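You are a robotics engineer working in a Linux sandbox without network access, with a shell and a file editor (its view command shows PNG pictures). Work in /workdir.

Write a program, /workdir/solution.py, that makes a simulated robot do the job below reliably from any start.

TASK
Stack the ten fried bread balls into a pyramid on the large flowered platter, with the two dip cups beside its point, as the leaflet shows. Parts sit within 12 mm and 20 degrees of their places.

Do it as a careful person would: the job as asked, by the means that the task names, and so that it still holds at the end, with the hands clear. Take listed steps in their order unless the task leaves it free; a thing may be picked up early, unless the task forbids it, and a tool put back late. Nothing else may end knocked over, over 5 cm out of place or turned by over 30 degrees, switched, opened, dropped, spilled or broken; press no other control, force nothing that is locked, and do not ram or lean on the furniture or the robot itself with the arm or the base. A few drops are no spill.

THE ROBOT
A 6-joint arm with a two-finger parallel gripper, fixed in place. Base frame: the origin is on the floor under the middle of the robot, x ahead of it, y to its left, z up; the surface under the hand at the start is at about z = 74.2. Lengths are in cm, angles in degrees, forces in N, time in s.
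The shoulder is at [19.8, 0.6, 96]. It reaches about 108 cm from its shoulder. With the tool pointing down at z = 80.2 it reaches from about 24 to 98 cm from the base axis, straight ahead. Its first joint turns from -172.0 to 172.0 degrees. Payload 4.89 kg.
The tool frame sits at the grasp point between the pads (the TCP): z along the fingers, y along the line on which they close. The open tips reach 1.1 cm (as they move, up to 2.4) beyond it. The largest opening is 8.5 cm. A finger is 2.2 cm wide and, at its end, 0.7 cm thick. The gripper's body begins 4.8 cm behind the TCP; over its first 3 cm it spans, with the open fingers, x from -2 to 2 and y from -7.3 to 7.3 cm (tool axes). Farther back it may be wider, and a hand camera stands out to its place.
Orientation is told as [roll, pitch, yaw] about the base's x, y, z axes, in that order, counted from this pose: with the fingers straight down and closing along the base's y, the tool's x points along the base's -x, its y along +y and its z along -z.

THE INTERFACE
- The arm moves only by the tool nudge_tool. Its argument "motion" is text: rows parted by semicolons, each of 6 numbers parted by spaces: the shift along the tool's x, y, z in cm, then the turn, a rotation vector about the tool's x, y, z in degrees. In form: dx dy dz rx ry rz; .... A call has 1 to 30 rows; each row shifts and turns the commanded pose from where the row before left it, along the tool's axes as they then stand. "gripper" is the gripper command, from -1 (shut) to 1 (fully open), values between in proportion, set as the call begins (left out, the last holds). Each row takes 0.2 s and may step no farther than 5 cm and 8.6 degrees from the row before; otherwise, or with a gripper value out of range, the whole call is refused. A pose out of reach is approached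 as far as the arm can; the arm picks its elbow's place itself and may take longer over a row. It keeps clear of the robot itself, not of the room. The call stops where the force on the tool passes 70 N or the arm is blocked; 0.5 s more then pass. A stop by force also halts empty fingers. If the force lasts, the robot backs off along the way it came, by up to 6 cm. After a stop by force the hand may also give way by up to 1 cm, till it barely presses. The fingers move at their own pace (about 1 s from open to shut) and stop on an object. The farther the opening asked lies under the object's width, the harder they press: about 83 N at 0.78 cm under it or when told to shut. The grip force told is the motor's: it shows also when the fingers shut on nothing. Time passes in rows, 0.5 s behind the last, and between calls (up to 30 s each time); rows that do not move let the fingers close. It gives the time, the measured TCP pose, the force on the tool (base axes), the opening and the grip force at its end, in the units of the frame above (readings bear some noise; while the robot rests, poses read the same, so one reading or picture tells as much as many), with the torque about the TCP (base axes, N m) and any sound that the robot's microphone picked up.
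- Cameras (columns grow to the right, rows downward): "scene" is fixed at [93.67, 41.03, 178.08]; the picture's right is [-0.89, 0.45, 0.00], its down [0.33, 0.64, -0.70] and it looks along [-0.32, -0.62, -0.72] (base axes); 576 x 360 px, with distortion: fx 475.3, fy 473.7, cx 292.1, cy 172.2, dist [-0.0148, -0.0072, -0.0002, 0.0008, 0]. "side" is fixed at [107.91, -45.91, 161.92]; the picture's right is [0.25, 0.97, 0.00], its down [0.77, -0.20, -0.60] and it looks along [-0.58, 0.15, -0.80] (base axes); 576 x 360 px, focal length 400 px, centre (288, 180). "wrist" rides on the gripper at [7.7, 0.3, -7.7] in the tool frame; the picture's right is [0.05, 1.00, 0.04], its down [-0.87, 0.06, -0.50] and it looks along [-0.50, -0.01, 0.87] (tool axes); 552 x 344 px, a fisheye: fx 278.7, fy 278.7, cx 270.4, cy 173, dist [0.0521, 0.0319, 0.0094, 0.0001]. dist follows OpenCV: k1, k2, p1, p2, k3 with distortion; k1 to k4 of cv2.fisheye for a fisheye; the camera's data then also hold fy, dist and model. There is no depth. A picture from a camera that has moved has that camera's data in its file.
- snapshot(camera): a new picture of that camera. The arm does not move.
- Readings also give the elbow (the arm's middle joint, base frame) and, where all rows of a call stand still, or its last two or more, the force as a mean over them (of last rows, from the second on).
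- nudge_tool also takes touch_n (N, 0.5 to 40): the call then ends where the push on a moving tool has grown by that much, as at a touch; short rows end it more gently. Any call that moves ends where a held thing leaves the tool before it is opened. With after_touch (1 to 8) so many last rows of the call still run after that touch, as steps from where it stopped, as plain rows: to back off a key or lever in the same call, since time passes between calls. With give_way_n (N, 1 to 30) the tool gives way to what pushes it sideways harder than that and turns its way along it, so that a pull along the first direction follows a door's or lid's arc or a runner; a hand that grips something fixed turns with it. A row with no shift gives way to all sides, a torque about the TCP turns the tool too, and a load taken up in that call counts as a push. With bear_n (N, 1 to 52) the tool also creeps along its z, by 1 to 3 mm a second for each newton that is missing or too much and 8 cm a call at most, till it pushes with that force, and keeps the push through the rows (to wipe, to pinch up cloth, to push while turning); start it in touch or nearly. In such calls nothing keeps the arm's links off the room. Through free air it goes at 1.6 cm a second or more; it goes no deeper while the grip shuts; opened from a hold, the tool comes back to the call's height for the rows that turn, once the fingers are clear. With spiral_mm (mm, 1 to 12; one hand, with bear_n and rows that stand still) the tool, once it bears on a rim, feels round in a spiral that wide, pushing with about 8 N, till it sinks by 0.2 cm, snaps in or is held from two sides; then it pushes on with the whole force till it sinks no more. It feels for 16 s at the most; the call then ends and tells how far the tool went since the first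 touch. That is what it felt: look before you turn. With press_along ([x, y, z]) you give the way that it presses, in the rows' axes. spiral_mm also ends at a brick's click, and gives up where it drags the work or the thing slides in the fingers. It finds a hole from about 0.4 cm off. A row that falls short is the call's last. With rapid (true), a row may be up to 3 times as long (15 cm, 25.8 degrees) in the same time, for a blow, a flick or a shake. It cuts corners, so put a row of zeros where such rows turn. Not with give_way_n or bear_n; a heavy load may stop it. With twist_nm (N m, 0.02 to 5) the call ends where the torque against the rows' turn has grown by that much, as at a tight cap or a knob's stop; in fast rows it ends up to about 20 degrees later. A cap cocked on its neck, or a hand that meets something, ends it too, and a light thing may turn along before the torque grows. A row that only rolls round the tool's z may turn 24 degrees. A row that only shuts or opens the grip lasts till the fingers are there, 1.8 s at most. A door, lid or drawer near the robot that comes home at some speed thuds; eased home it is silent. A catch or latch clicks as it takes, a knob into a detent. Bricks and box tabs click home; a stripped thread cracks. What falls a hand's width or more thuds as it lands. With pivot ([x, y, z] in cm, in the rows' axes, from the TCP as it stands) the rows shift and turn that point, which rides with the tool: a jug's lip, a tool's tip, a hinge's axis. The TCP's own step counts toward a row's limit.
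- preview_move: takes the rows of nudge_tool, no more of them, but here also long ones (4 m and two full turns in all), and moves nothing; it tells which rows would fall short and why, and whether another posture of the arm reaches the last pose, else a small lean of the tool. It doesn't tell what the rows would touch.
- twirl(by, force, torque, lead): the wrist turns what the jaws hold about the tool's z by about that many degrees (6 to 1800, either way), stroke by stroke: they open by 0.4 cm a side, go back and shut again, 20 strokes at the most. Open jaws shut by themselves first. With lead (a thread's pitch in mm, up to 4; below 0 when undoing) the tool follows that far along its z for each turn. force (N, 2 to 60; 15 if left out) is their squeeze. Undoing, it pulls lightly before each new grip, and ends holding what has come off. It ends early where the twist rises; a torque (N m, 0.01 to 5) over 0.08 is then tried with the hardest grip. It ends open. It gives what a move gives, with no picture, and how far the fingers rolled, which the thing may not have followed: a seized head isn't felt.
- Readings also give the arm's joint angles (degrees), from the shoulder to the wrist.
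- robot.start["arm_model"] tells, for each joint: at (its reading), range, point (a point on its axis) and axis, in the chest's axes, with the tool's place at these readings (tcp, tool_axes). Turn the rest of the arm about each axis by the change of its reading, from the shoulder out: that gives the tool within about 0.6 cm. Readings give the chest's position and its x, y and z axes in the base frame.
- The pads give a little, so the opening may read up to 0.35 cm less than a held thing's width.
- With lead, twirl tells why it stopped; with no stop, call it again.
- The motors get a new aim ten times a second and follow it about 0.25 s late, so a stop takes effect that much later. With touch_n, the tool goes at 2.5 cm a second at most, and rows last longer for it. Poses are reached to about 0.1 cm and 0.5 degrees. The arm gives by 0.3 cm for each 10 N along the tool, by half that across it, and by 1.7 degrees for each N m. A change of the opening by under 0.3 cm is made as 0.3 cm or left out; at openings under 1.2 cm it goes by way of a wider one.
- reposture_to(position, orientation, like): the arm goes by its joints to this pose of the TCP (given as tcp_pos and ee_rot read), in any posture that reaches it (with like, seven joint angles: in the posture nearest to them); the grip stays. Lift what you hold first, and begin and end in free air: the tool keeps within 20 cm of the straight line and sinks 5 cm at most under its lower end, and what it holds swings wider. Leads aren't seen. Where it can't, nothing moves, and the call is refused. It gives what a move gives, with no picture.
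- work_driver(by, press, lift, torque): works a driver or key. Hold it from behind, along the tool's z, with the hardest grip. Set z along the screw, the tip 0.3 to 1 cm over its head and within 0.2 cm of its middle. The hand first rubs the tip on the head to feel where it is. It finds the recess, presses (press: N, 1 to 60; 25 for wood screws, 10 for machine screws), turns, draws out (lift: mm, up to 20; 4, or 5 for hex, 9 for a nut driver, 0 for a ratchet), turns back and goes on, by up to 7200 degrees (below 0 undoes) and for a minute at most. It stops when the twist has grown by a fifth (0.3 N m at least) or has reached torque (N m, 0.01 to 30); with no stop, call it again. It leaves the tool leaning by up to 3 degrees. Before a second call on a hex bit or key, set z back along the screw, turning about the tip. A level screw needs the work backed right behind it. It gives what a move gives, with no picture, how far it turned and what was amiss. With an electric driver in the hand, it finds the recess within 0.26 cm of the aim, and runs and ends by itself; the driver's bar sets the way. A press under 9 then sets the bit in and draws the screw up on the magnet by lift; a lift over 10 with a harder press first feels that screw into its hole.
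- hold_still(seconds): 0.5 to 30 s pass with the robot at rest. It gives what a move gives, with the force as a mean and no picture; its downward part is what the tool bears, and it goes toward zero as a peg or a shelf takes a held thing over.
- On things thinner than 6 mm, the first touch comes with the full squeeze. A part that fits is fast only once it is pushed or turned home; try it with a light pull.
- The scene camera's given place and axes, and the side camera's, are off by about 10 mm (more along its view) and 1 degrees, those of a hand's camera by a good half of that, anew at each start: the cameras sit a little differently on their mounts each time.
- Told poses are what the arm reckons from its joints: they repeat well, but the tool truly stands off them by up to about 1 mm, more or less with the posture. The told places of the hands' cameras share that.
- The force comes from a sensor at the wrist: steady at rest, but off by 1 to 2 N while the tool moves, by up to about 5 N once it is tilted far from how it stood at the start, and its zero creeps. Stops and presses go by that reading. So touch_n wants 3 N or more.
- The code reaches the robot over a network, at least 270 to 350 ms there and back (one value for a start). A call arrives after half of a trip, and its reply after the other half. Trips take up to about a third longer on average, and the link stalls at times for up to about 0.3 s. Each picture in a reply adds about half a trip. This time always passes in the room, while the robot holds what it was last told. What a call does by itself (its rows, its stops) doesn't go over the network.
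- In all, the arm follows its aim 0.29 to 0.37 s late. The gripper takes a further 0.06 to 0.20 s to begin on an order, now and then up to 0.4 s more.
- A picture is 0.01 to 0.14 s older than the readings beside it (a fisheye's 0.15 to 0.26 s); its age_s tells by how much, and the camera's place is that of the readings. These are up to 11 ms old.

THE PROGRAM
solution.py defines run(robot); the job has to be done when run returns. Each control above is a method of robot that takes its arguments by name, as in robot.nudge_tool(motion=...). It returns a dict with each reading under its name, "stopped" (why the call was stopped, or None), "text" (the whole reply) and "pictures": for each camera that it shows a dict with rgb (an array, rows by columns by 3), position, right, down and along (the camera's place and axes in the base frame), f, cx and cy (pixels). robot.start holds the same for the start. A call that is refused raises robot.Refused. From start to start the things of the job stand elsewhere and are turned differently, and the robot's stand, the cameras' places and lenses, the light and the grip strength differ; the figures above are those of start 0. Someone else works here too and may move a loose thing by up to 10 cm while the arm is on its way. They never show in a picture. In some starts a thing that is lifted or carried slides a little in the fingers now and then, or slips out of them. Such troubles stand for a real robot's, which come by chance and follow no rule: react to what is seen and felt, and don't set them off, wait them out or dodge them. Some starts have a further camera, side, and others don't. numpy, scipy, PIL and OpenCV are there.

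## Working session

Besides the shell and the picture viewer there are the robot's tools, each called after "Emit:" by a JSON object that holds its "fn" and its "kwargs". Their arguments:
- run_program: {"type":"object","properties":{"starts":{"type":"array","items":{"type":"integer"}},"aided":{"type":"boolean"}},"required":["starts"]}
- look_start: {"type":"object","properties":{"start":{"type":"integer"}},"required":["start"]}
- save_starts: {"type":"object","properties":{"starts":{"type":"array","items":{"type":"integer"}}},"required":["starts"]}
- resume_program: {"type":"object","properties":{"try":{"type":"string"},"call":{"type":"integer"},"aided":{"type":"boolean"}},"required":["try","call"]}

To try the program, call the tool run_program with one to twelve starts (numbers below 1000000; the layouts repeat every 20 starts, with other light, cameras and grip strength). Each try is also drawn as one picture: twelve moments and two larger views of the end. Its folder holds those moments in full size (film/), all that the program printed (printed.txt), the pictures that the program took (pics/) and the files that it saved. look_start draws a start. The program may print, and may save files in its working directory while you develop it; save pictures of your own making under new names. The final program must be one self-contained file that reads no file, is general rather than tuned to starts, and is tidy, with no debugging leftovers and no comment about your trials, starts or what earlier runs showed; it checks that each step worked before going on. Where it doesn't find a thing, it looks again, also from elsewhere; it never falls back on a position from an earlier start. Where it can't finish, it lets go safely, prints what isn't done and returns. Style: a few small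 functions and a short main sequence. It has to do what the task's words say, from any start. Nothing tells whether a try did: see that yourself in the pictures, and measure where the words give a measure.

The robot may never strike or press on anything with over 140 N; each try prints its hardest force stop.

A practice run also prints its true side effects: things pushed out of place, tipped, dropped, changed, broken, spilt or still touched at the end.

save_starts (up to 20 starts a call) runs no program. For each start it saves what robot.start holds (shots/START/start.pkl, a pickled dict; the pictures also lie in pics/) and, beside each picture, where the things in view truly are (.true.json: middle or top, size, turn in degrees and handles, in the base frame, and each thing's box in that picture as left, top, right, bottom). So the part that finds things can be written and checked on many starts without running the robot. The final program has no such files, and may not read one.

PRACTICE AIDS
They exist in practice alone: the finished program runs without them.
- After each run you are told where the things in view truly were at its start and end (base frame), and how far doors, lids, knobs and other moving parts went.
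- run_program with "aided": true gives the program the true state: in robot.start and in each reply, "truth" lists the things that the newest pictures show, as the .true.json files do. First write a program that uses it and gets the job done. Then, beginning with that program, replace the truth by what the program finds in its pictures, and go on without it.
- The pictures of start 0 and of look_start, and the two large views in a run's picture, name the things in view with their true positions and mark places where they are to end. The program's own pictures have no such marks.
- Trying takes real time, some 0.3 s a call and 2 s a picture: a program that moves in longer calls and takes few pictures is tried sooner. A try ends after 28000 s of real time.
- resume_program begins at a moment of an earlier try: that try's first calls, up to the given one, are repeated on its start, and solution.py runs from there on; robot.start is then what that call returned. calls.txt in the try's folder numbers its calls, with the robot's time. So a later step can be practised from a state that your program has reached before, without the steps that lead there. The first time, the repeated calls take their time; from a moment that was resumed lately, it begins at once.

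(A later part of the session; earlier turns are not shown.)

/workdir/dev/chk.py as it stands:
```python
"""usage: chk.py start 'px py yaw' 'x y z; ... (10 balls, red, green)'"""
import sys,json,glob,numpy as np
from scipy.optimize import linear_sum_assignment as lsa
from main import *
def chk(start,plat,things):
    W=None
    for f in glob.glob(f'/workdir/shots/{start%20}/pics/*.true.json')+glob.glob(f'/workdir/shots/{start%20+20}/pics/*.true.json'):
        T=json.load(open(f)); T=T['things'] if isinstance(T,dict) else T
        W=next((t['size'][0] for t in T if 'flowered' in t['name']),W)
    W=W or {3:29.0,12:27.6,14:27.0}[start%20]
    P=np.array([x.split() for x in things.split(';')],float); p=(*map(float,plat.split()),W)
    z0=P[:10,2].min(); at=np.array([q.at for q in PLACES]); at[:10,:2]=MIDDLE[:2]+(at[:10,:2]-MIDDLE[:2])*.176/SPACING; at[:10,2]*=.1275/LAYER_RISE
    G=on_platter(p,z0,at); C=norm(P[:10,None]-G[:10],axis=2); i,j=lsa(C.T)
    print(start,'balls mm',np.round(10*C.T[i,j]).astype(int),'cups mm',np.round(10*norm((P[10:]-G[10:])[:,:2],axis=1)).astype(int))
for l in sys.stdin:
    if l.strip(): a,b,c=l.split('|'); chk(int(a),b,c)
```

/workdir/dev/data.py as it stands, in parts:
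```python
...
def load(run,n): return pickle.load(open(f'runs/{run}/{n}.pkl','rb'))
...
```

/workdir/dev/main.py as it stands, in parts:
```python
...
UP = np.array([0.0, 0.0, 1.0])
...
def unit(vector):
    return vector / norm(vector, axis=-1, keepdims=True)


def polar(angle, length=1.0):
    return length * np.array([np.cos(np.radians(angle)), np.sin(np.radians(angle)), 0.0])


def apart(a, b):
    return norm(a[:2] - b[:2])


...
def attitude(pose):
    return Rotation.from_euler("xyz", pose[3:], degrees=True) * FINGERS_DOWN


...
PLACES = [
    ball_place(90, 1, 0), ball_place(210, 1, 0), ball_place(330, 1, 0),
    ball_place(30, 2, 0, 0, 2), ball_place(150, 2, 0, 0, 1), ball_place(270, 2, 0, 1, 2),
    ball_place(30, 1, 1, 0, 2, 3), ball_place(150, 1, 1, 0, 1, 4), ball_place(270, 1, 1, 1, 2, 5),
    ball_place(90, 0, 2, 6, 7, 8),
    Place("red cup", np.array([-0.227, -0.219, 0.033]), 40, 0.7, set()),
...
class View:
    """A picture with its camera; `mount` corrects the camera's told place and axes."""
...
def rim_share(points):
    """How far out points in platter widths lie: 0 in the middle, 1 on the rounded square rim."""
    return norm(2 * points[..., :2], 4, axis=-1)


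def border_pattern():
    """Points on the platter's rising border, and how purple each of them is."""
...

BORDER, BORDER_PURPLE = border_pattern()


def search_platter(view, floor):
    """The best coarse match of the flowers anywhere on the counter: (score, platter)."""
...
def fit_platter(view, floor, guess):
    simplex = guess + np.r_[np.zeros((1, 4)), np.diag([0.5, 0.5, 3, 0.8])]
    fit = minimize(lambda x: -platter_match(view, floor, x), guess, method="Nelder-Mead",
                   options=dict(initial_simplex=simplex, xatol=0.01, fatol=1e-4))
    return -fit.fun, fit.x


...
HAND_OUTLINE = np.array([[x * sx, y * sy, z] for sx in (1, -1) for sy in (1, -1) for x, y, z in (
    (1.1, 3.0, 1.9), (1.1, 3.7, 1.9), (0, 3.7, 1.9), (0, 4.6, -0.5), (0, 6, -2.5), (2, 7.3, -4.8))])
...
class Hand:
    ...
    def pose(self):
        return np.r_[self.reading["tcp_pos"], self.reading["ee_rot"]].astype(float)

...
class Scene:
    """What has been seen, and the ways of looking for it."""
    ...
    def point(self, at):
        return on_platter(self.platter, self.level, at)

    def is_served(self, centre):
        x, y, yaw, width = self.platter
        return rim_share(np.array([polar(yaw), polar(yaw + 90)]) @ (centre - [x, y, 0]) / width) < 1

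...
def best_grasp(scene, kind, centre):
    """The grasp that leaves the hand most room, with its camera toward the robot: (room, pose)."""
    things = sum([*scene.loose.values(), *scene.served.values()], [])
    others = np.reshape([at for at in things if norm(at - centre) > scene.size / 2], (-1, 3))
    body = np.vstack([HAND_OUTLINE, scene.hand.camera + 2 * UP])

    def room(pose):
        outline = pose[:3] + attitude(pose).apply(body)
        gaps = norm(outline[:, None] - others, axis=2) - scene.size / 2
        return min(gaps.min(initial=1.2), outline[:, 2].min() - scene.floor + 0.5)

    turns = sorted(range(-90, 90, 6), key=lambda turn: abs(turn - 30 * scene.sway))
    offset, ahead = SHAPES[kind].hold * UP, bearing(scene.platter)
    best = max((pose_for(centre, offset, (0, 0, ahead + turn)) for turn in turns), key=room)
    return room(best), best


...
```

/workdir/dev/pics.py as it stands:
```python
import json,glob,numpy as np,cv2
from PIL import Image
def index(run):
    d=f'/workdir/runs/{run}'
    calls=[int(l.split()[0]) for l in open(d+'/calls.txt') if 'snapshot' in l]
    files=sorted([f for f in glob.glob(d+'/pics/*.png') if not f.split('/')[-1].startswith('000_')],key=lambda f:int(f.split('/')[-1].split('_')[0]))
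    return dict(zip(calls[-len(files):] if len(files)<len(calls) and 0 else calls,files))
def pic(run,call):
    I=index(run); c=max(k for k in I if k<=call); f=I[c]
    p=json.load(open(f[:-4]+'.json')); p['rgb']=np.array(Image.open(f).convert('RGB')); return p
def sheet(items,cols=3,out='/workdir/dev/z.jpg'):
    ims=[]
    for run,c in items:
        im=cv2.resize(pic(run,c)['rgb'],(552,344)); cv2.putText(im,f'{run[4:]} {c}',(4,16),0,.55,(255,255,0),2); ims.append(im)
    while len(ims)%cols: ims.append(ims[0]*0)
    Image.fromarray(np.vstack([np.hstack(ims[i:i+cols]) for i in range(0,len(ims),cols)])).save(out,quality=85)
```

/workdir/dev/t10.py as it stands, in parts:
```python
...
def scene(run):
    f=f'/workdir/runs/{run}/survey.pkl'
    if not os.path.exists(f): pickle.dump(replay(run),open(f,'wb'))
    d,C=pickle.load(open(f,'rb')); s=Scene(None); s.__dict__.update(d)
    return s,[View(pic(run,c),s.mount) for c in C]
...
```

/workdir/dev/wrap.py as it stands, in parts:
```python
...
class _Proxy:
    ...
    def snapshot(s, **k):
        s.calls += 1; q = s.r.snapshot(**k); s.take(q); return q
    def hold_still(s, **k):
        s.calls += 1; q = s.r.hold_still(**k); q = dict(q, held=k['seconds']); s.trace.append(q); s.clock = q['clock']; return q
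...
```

```bash
cd /workdir/dev && cat > parse.py <<'E'
E
rm parse.py
python chk.py <<'E'
108|60.3 -26.5 -168|56.6 -32.6 76.0;63.5 -29.6 79.5;66.3 -30.6 76.0;60.8 -28.9 83.1;58.1 -28.0 76.0;60.1 -26.1 79.6;61.5 -31.6 76.0;59.7 -23.4 76.0;62.9 -26.7 76.0;58.8 -30.8 79.5;64.9 -19.8 0;53.0 -22.1 0
E
python - <<'E'
from pics import *
r='055_start108'
I=index(r); k=sorted(I); print(len(k))
sheet([(r,c) for c in (k[-16],k[-15],k[-8],k[-7],k[-2],k[-1])])
E
ls /workdir/runs/055_start108
```

```text
108 balls mm [3 1 2 2 3 2 3 1 2 3] cups mm [5 2]
111
calls.txt
film
film.png
pics
printed.txt
solution.py
```

View /workdir/dev/z.jpg

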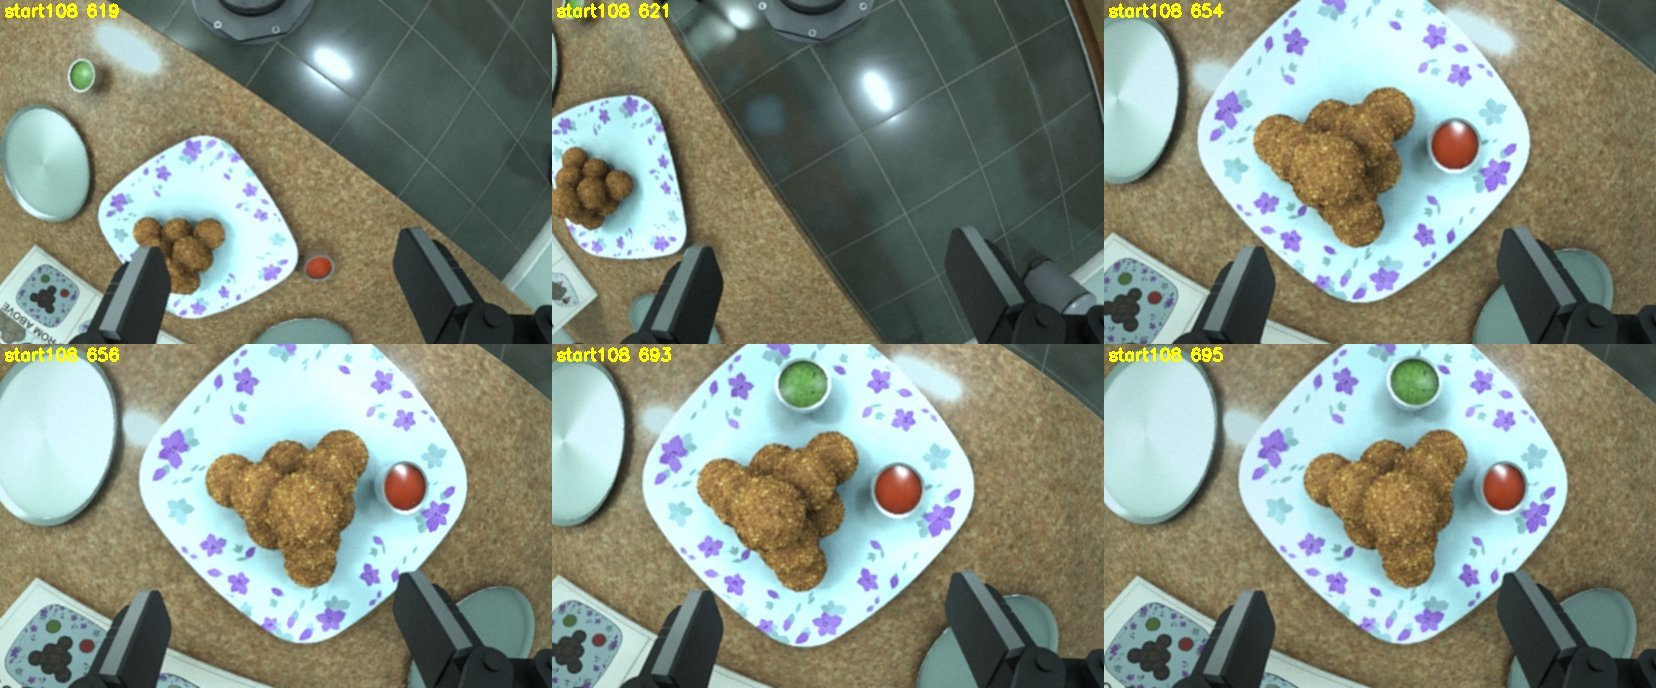

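```bash
cd /workdir/dev && python - <<'E'
from pics import *
from main import *
r='055_start108'
I=index(r)
g=np.array([60.0,-27.0,-168,27.0])
for c in sorted(I):
    p=pic(r,c)
    if 'wrist' not in I[c]: continue
    v=View(p,np.zeros(6))
    if apart(v.origin,g)<6 and 98<v.origin[2]<106:
        m,f=fit_platter(v,73.9,g)
        print(c,np.round(v.origin,1),round(m,2),np.round(f,2))
E
grep -n -i "stop\|touch" ../runs/055_start108/calls.txt | head -5; sed -n 625,660p ../runs/055_start108/calls.txt | cut -c1-150
```

```text
31 [ 59.3 -25.4 102.9] 0.92 [  59.81  -27.44 -167.73   29.18]
33 [ 57.1 -29.9 103. ] 0.91 [  59.92  -27.15 -167.71   29.15]
75 [ 59.9 -25.3 102.9] 0.92 [  59.77  -27.47 -167.72   29.16]
77 [ 57.7 -29.7 103. ] 0.92 [  59.91  -27.16 -167.76   29.17]
119 [ 59.8 -25.2 102.9] 0.92 [  59.77  -27.45 -167.76   29.16]
121 [ 57.6 -29.8 102.9] 0.92 [  59.89  -27.16 -167.74   29.13]
163 [ 59.8 -25.3 102.9] 0.93 [  59.76  -27.46 -167.74   29.19]
165 [ 57.6 -29.7 102.9] 0.93 [  59.9   -27.14 -167.72   29.13]
207 [ 59.8 -25.3 103. ] 0.92 [  59.78  -27.48 -167.74   29.18]
209 [ 57.6 -29.8 102.9] 0.92 [  59.9   -27.13 -167.73   29.15]
253 [ 59.9 -25.3 102.9] 0.92 [  59.76  -27.45 -167.76   29.19]
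255 [ 57.6 -29.7 102.8] 0.92 [  59.9   -27.14 -167.75   29.12]
301 [ 59.9 -25.2 102.9] 0.92 [  59.76  -27.45 -167.73   29.17]
303 [ 57.6 -29.8 102.8] 0.93 [  59.9   -27.15 -167.73   29.14]
352 [ 60.  -25.2 102.8] 0.92 [  59.77  -27.45 -167.76   29.2 ]
354 [ 57.5 -29.8 102.9] 0.92 [  59.91  -27.18 -167.71   29.1 ]
404 [ 59.9 -25.2 102.9] 0.93 [  59.75  -27.44 -167.76   29.18]
406 [ 57.6 -29.7 102.9] 0.93 [  59.9   -27.13 -167.74   29.15]
451 [ 60.  -25.3 103. ] 0.92 [  59.75  -27.48 -167.73   29.19]
453 [ 57.5 -29.7 102.9] 0.92 [  59.89  -27.14 -167.75   29.15]
498 [ 59.9 -25.4 102.9] 0.92 [  59.75  -27.45 -167.74   29.21]
500 [ 57.6 -29.8 103. ] 0.91 [  59.92  -27.13 -167.72   29.11]
541 [ 60.  -25.1 103. ] 0.92 [  59.75  -27.45 -167.75   29.2 ]
543 [ 57.6 -29.8 102.9] 0.92 [  59.92  -27.16 -167.71   29.13]
593 [ 59.9 -25.2 102.8] 0.92 [  59.76  -27.45 -167.77   29.23]
595 [ 57.7 -29.8 102.9] 0.92 [  59.92  -27.13 -167.74   29.12]
623 [ 59.9 -25.3 102.9] 0.93 [  59.78  -27.44 -167.73   29.18]
625 [ 57.6 -29.7 102.9] 0.93 [  59.9   -27.16 -167.7    29.13]
654 [ 60.  -25.2 102.8] 0.93 [  60.09  -26.95 -167.56   29.17]
656 [ 57.5 -29.7 103. ] 0.92 [  60.23  -26.65 -167.56   29.13]
693 [ 60.3 -24.8 102.9] 0.93 [  60.06  -26.97 -167.58   29.22]
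695 [ 58.  -29.3 103. ] 0.93 [  60.22  -26.67 -167.54   29.15]
625 1336.2 s snapshot
626 1341.0 s nudge_tool
627 1341.3 s snapshot
628 1343.5 s nudge_tool
629 1346.5 s nudge_tool
630 1346.8 s snapshot
631 1349.2 s nudge_tool
632 1350.8 s nudge_tool
633 1352.6 s nudge_tool
634 1354.2 s nudge_tool
635 1355.8 s nudge_tool
636 1357.1 s hold_still
637 1358.5 s hold_still
638 1359.8 s hold_still
639 1360.2 s snapshot
640 1366.7 s nudge_tool
641 1367.3 s snapshot
642 1370.7 s nudge_tool
643 1372.7 s nudge_tool
644 1374.0 s hold_still
645 1375.5 s nudge_tool
646 1377.8 s hold_still
647 1379.2 s nudge_tool
648 1381.6 s hold_still
649 1384.1 s nudge_tool
650 1385.4 s nudge_tool
651 1387.4 s nudge_tool
652 1389.4 s nudge_tool
653 1394.9 s nudge_tool
654 1395.2 s snapshot
655 1397.8 s nudge_tool
656 1398.1 s snapshot
657 1403.2 s nudge_tool
658 1403.5 s snapshot
659 1405.7 s nudge_tool
660 1408.9 s nudge_tool
```

```bash
cd /workdir/dev && python - <<'E'
from pics import *
from main import *
r='055_start108'
sheet([(r,c) for c in (625,627,630,639,641,654)])
g=np.array([59.9,-27.2,-168,29.2])
for c in (625,627,630,639,641,654):
    v=View(pic(r,c),np.zeros(6)); m,f=fit_platter(v,73.9,g); print(c,np.round(v.origin,1),round(m,2),np.round(f,2))
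E
```

```text
625 [ 57.6 -29.7 102.9] 0.93 [  59.9   -27.15 -167.7    29.13]
627 [ 70.  -10.4  94.5] 0.9 [  58.66  -28.98 -168.03   30.26]
630 [62.8 -7.  87.1] 0.76 [  58.64  -30.01 -168.31   31.88]
639 [62.9 -7.  85.4] 0.78 [  58.86  -29.88 -168.67   32.48]
641 [ 69.5 -13.4  90.6] 0.66 [  59.54  -27.37 -167.56   30.61]
654 [ 60.  -25.2 102.8] 0.93 [  60.09  -26.95 -167.57   29.17]
```

View /workdir/dev/z.jpg

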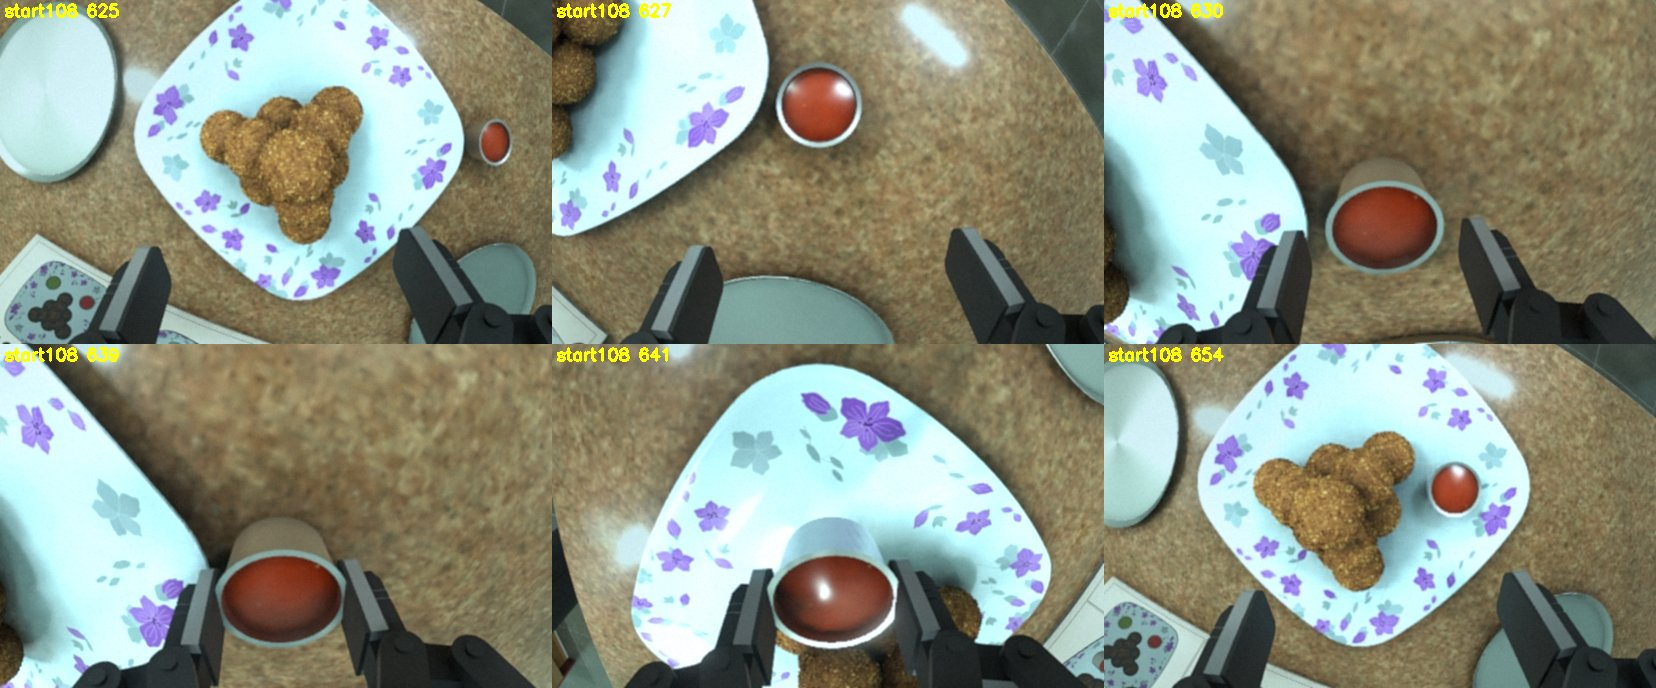

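```bash
cd /workdir && cp dev/main.py dev/main_v6.py && python - <<'E'
p='dev/main.py'
s=open(p).read()
def rep(a,b):
    global s
    assert s.count(a)==1,(a,s.count(a))
    s=s.replace(a,b)
rep("BORDER, BORDER_PURPLE = border_pattern()\n",
"""BORDER, BORDER_PURPLE = border_pattern()
# As an obstacle, the rim counts as a ring of balls with these centres.
RIM = np.array([0.84 * way / rim_share(way) - 0.04 * UP for way in map(polar, range(0, 360, 6))])
""")
rep("""    things = sum([*scene.loose.values(), *scene.served.values()], [])
    others =""","""    rim = [] if scene.is_served(centre) else list(scene.point(RIM))
    things = sum([*scene.loose.values(), *scene.served.values()], rim)
    others =""")
open(p,'w').write(s)
print(max(map(len,s.splitlines())))
E
cp dev/main.py solution.py; cd dev; python - <<'E'
from main import *
class H: camera=np.array([7.7,.3,-7.7])
s=Scene(H()); s.platter=np.array([59.9,-27.2,-167.7,28.6]); s.level=76.0; s.size=4.66
s.served['ball']=[s.point(p.at) for p in PLACES[:10]]
for a in range(0,360,30):
    w=polar(a); c=s.point(w/rim_share(w)); c=c+2.6*unit(c-s.point(np.zeros(3))); c[2]=76.45
    r,g=best_grasp(s,'red cup',c)
    tips=g[:3]+attitude(g).apply(HAND_OUTLINE[HAND_OUTLINE[:,2]>1])
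    print(a,round(r,2),np.round(g,1),sum(s.is_served(t) for t in tips))
E
```

```text
100
0 1.2 [ 43.4 -30.8  76.8   0.    0.    9.2] 0
30 1.2 [ 46.1 -39.8  76.8   0.    0.   21.2] 0
60 1.2 [ 54.2 -45.   76.8   0.    0.  -86.8] 0
90 1.2 [ 63.5 -43.7  76.8   0.    0.  -74.8] 0
120 1.2 [ 72.5 -41.   76.8   0.    0.  -50.8] 0
150 1.2 [ 77.7 -32.9  76.8   0.    0.  -14.8] 0
180 1.2 [ 76.4 -23.6  76.8   0.    0.    9.2] 0
210 1.2 [ 73.7 -14.6  76.8   0.    0.   21.2] 0
240 1.2 [ 65.6  -9.4  76.8   0.    0.  -86.8] 0
270 1.2 [ 56.3 -10.7  76.8   0.    0.  -74.8] 0
300 1.2 [ 47.3 -13.4  76.8   0.    0.  -50.8] 0
330 1.2 [ 42.1 -21.5  76.8   0.    0.  -14.8] 0
```

Emit:
{"fn": "run_program", "kwargs": {"starts": [108]}}

```text
start 108: the program ran to its end; ended at 1492 s after 686 calls; force stops 0; side effects: none; picture: runs/056_start108/film.png
truly, at the start (base frame, cm): fried bread ball middle [36.4, -53.1, 75.9], turned -56.0 degrees; fried bread ball middle [88.9, -25.5, 75.9], turned 103.0 degrees; fried bread ball middle [42.5, -54.7, 75.9], turned 10.0 degrees; fried bread ball middle [95.2, -21.7, 75.9], turned -17.0 degrees; fried bread ball middle [46.1, -45.1, 75.9], turned 74.0 degrees; fried bread ball middle [96.2, -15.6, 75.9], turned 173.0 degrees; fried bread ball middle [38.5, -42.1, 75.9], turned 74.0 degrees; fried bread ball middle [86.2, -13.9, 75.9], turned -147.0 degrees; fried bread ball middle [33.2, -48.3, 75.9], turned 84.0 degrees; fried bread ball middle [86.0, -20.1, 75.9], turned -1.0 degrees; tomato sauce cup middle [67.6, -5.0, 74.9], turned -160.0 degrees; mint chutney cup middle [31.2, -33.1, 74.9], turned -87.0 degrees; large flowered platter middle [60.0, -27.0, 74.2], turned -168.0 degrees; steel draining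 plate middle [40.2, -48.3, 74.0], turned 34.0 degrees
truly, at the end (base frame, cm): fried bread ball middle [56.3, -33.1, 76.0], turned 13.0 degrees; fried bread ball middle [63.1, -30.1, 79.5], turned 110.0 degrees; fried bread ball middle [65.9, -31.1, 76.0], turned 18.0 degrees; fried bread ball middle [60.4, -29.2, 83.0], turned -75.0 degrees; fried bread ball middle [57.8, -28.4, 76.0], turned 82.0 degrees; fried bread ball middle [59.8, -26.4, 79.5], turned 120.0 degrees; fried bread ball middle [61.1, -32.1, 76.0], turned 22.0 degrees; fried bread ball middle [59.3, -23.6, 76.0], turned -173.0 degrees; fried bread ball middle [62.6, -27.2, 76.0], turned 152.0 degrees; fried bread ball middle [58.4, -31.2, 79.5], turned 69.0 degrees; tomato sauce cup middle [64.8, -19.9, 75.4], turned 99.0 degrees; mint chutney cup middle [52.6, -22.5, 75.4], turned -88.0 degrees; large flowered platter middle [60.0, -27.0, 74.2], turned -168.0 degrees; platter leaflet middle [74.7, -55.6, 86.1], turned -145.0 degrees; steel draining plate middle [40.2, -48.3, 74.0], turned 34.0 degrees; steel draining plate middle [90.8, -18.7, 74.0], turned 34.0 degrees
The pyramid and both cups are in place.
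```

```bash
cd /workdir/dev; cat xh.py; echo ------; cat t10.py
```

```text
np.set_printoptions(precision=2, suppress=True, linewidth=200)
class XH:
    def __init__(s, robot):
        s.r=robot; h=s.h=Hand.__new__(Hand); h.robot=robot; h.load=None; h.reading=robot.hold_still(seconds=.5); s.ref=None
    def balls(s):
        B={}
        for cam in ('scene',):
            T=s.r.snapshot(camera=cam)['truth']; T=T['things'] if isinstance(T,dict) else T
            for t in T:
                if 'flowered' in t['name']: s.plat=np.array([*t['centre'][:2],t['yaw'],t['size'][0]])
                if 'bread ball' in t['name']: B[tuple(t['centre'])]=t
        return list(B.values())
    def show(s, tag):
        B=s.balls(); c=on_platter(s.plat,0,MIDDLE); P=lambda t:np.array(t['centre'],float)
        B=[t for t in B if apart(P(t),c)<13]
        if s.ref is None:
            s.ref=[]
            for t in sorted(B,key=lambda t:(round((t['centre'][2]-min(P(u)[2] for u in B))/3.5),-round(apart(P(t),c)/2.7))):
                p=P(t); s.ref.append(p); d=p-c
                print('   r %.2f a %.0f z %.2f tilt %s'%(norm(d[:2]),(np.degrees(np.arctan2(d[1],d[0]))-s.plat[2])%360,p[2],t['tilt']),end=';')
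            print(t['size'], s.plat); s.last=list(s.ref)
        out=[]
        for i,p in enumerate(s.ref):
            t=min(B,key=lambda t:norm(P(t)-s.last[i])); q=P(t)
            if norm(q-s.last[i])>2: out.append('-'); continue
            s.last[i]=q; out.append('%.0f/%.0f/%d'%(100*(apart(q,c)-apart(p,c)),100*(q[2]-p[2]),t['tilt']))
        h=s.h; f=h.reading.get('mean force',h.reading['wrist_force'])
        print(tag,'z %.2f w %.2f F'%(h.pose[2],h.opening),np.array(f),' '.join(out))
------
"""replay the first survey of a run offline from its pictures -> Scene"""
from pics import *
from main import *
import main,pickle,os,sys
np.set_printoptions(precision=2,suppress=True,linewidth=200)
def replay(run):
    I=index(run); K=sorted(I); it=iter(K)
    class H: pose=np.array([22,-58,101,0,0,0.]); camera=np.array([7.7,.3,-7.7])
    s=Scene(H); used=[]
    def view(camera='wrist'):
        c=next(it); used.append(c); return View(pic(run,c),s.mount*('wrist' in I[c]))
    s.view=view; s.look=lambda pose:view()
    def glances():
        while 1: yield view()
    s.glances=glances; s.survey()
    return dict(level=s.level,size=s.size,platter=s.platter,ball_hue=s.ball_hue,mount=s.mount),used[-13:-5]
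def scene(run):
    f=f'/workdir/runs/{run}/survey.pkl'
    if not os.path.exists(f): pickle.dump(replay(run),open(f,'wb'))
    d,C=pickle.load(open(f,'rb')); s=Scene(None); s.__dict__.update(d)
    return s,[View(pic(run,c),s.mount) for c in C]
if __name__=='__main__':
    s,V=scene(sys.argv[1]); print(s.ball_hue,s.size,s.level)
    for v in V[3:]:
        print([(p.centre[:2],round(p.radius/.45/s.size,2),round(p.share,2),np.array(p.hue),bool(has_colour('green cup',p.hue,s.ball_hue))) for p in s.outlines(v,'green cup') if apart(p.centre,np.array([31.2,-33.1]))<4])
```

```bash
cd /workdir/dev && python - <<'E'
from t10 import *
s,V=scene('055_start108')
p=json.load(open('/workdir/runs/055_start108/pics/000_wrist.json')) if os.path.exists('/workdir/runs/055_start108/pics/000_wrist.json') else None
d={k:np.array(getattr(s,k)).tolist() for k in ('level','size','platter','ball_hue','mount')}
open('xres.py','w').write(f'''

_hand, _scene = Hand.__init__, Scene.__init__
def _h(self, robot):
    self.robot, self.load = robot, None
    self.reading = robot.hold_still(seconds=.5)
    camera = robot.snapshot(camera="wrist")["pictures"]["wrist"]["position"]
    self.camera = attitude(self.pose).inv().apply(camera - self.pose[:3])
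def _s(self, hand):
    _scene(self, hand)
    self.__dict__.update({{k: np.array(v) for k, v in {d!r}.items()}}, calibrated=True)
Hand.__init__, Scene.__init__ = _h, _s
''')
print(d)
E
cat main.py xres.py > ../solution.py
```

```text
{'level': 75.98568668680979, 'size': 4.5758884233971235, 'platter': [59.553133964913215, -27.29221077002419, -167.79646732078604, 28.072935112865785], 'ball_hue': [0.22382128238677979, 0.5021712779998779], 'mount': [0.07268035358741841, 0.008654720745811894, 1.816131921048437, -0.2799224935444006, -0.38229688566929443, -0.18411817011362397]}
```

Emit:
{"fn": "resume_program", "kwargs": {"try": "055_start108", "call": 625}}

```text
start 108: the program ran to its end; ended at 1580 s after 112 calls; force stops 0; side effects: none; picture: runs/057_start108/film.png
truly, at the start (base frame, cm): fried bread ball middle [36.4, -53.1, 75.9], turned -56.0 degrees; fried bread ball middle [88.9, -25.5, 75.9], turned 103.0 degrees; fried bread ball middle [42.5, -54.7, 75.9], turned 10.0 degrees; fried bread ball middle [95.2, -21.7, 75.9], turned -17.0 degrees; fried bread ball middle [46.1, -45.1, 75.9], turned 74.0 degrees; fried bread ball middle [96.2, -15.6, 75.9], turned 173.0 degrees; fried bread ball middle [38.5, -42.1, 75.9], turned 74.0 degrees; fried bread ball middle [86.2, -13.9, 75.9], turned -147.0 degrees; fried bread ball middle [33.2, -48.3, 75.9], turned 84.0 degrees; fried bread ball middle [86.0, -20.1, 75.9], turned -1.0 degrees; tomato sauce cup middle [67.6, -5.0, 74.9], turned -160.0 degrees; mint chutney cup middle [31.2, -33.1, 74.9], turned -87.0 degrees; large flowered platter middle [60.0, -27.0, 74.2], turned -168.0 degrees; steel draining plate middle [40.2, -48.3, 74.0], turned 34.0 degrees
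truly, at the end (base frame, cm): fried bread ball middle [56.3, -33.1, 76.0], turned 13.0 degrees; fried bread ball middle [63.2, -30.1, 79.5], turned 110.0 degrees; fried bread ball middle [66.0, -31.0, 76.0], turned 18.0 degrees; fried bread ball middle [60.5, -29.4, 83.1], turned -73.0 degrees; fried bread ball middle [57.8, -28.5, 76.0], turned 82.0 degrees; fried bread ball middle [59.8, -26.6, 79.6], turned 120.0 degrees; fried bread ball middle [61.2, -32.1, 76.0], turned 23.0 degrees; fried bread ball middle [59.4, -23.9, 76.0], turned -173.0 degrees; fried bread ball middle [62.6, -27.2, 76.0], turned 154.0 degrees; fried bread ball middle [58.5, -31.3, 79.5], turned 68.0 degrees; tomato sauce cup middle [64.9, -19.9, 75.4], turned 40.0 degrees; mint chutney cup middle [52.7, -22.6, 75.4], turned -88.0 degrees; large flowered platter middle [60.0, -27.0, 74.2], turned -168.0 degrees; platter leaflet middle [74.7, -55.6, 86.1], turned -145.0 degrees; steel draining plate middle [40.2, -48.3, 74.0], turned 34.0 degrees; steel draining plate middle [90.8, -18.7, 74.0], turned 34.0 degrees
The pyramid and both cups are in place.
```

```bash
cd /workdir && cp dev/main.py solution.py && cp dev/main.py dev/main_v7.py; tail -3 solution.py
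```

```text
        print("Not done. Not in place:", ", ".join(place.kind for place in empty))
    else:
        print("The pyramid and both cups are in place.")
```

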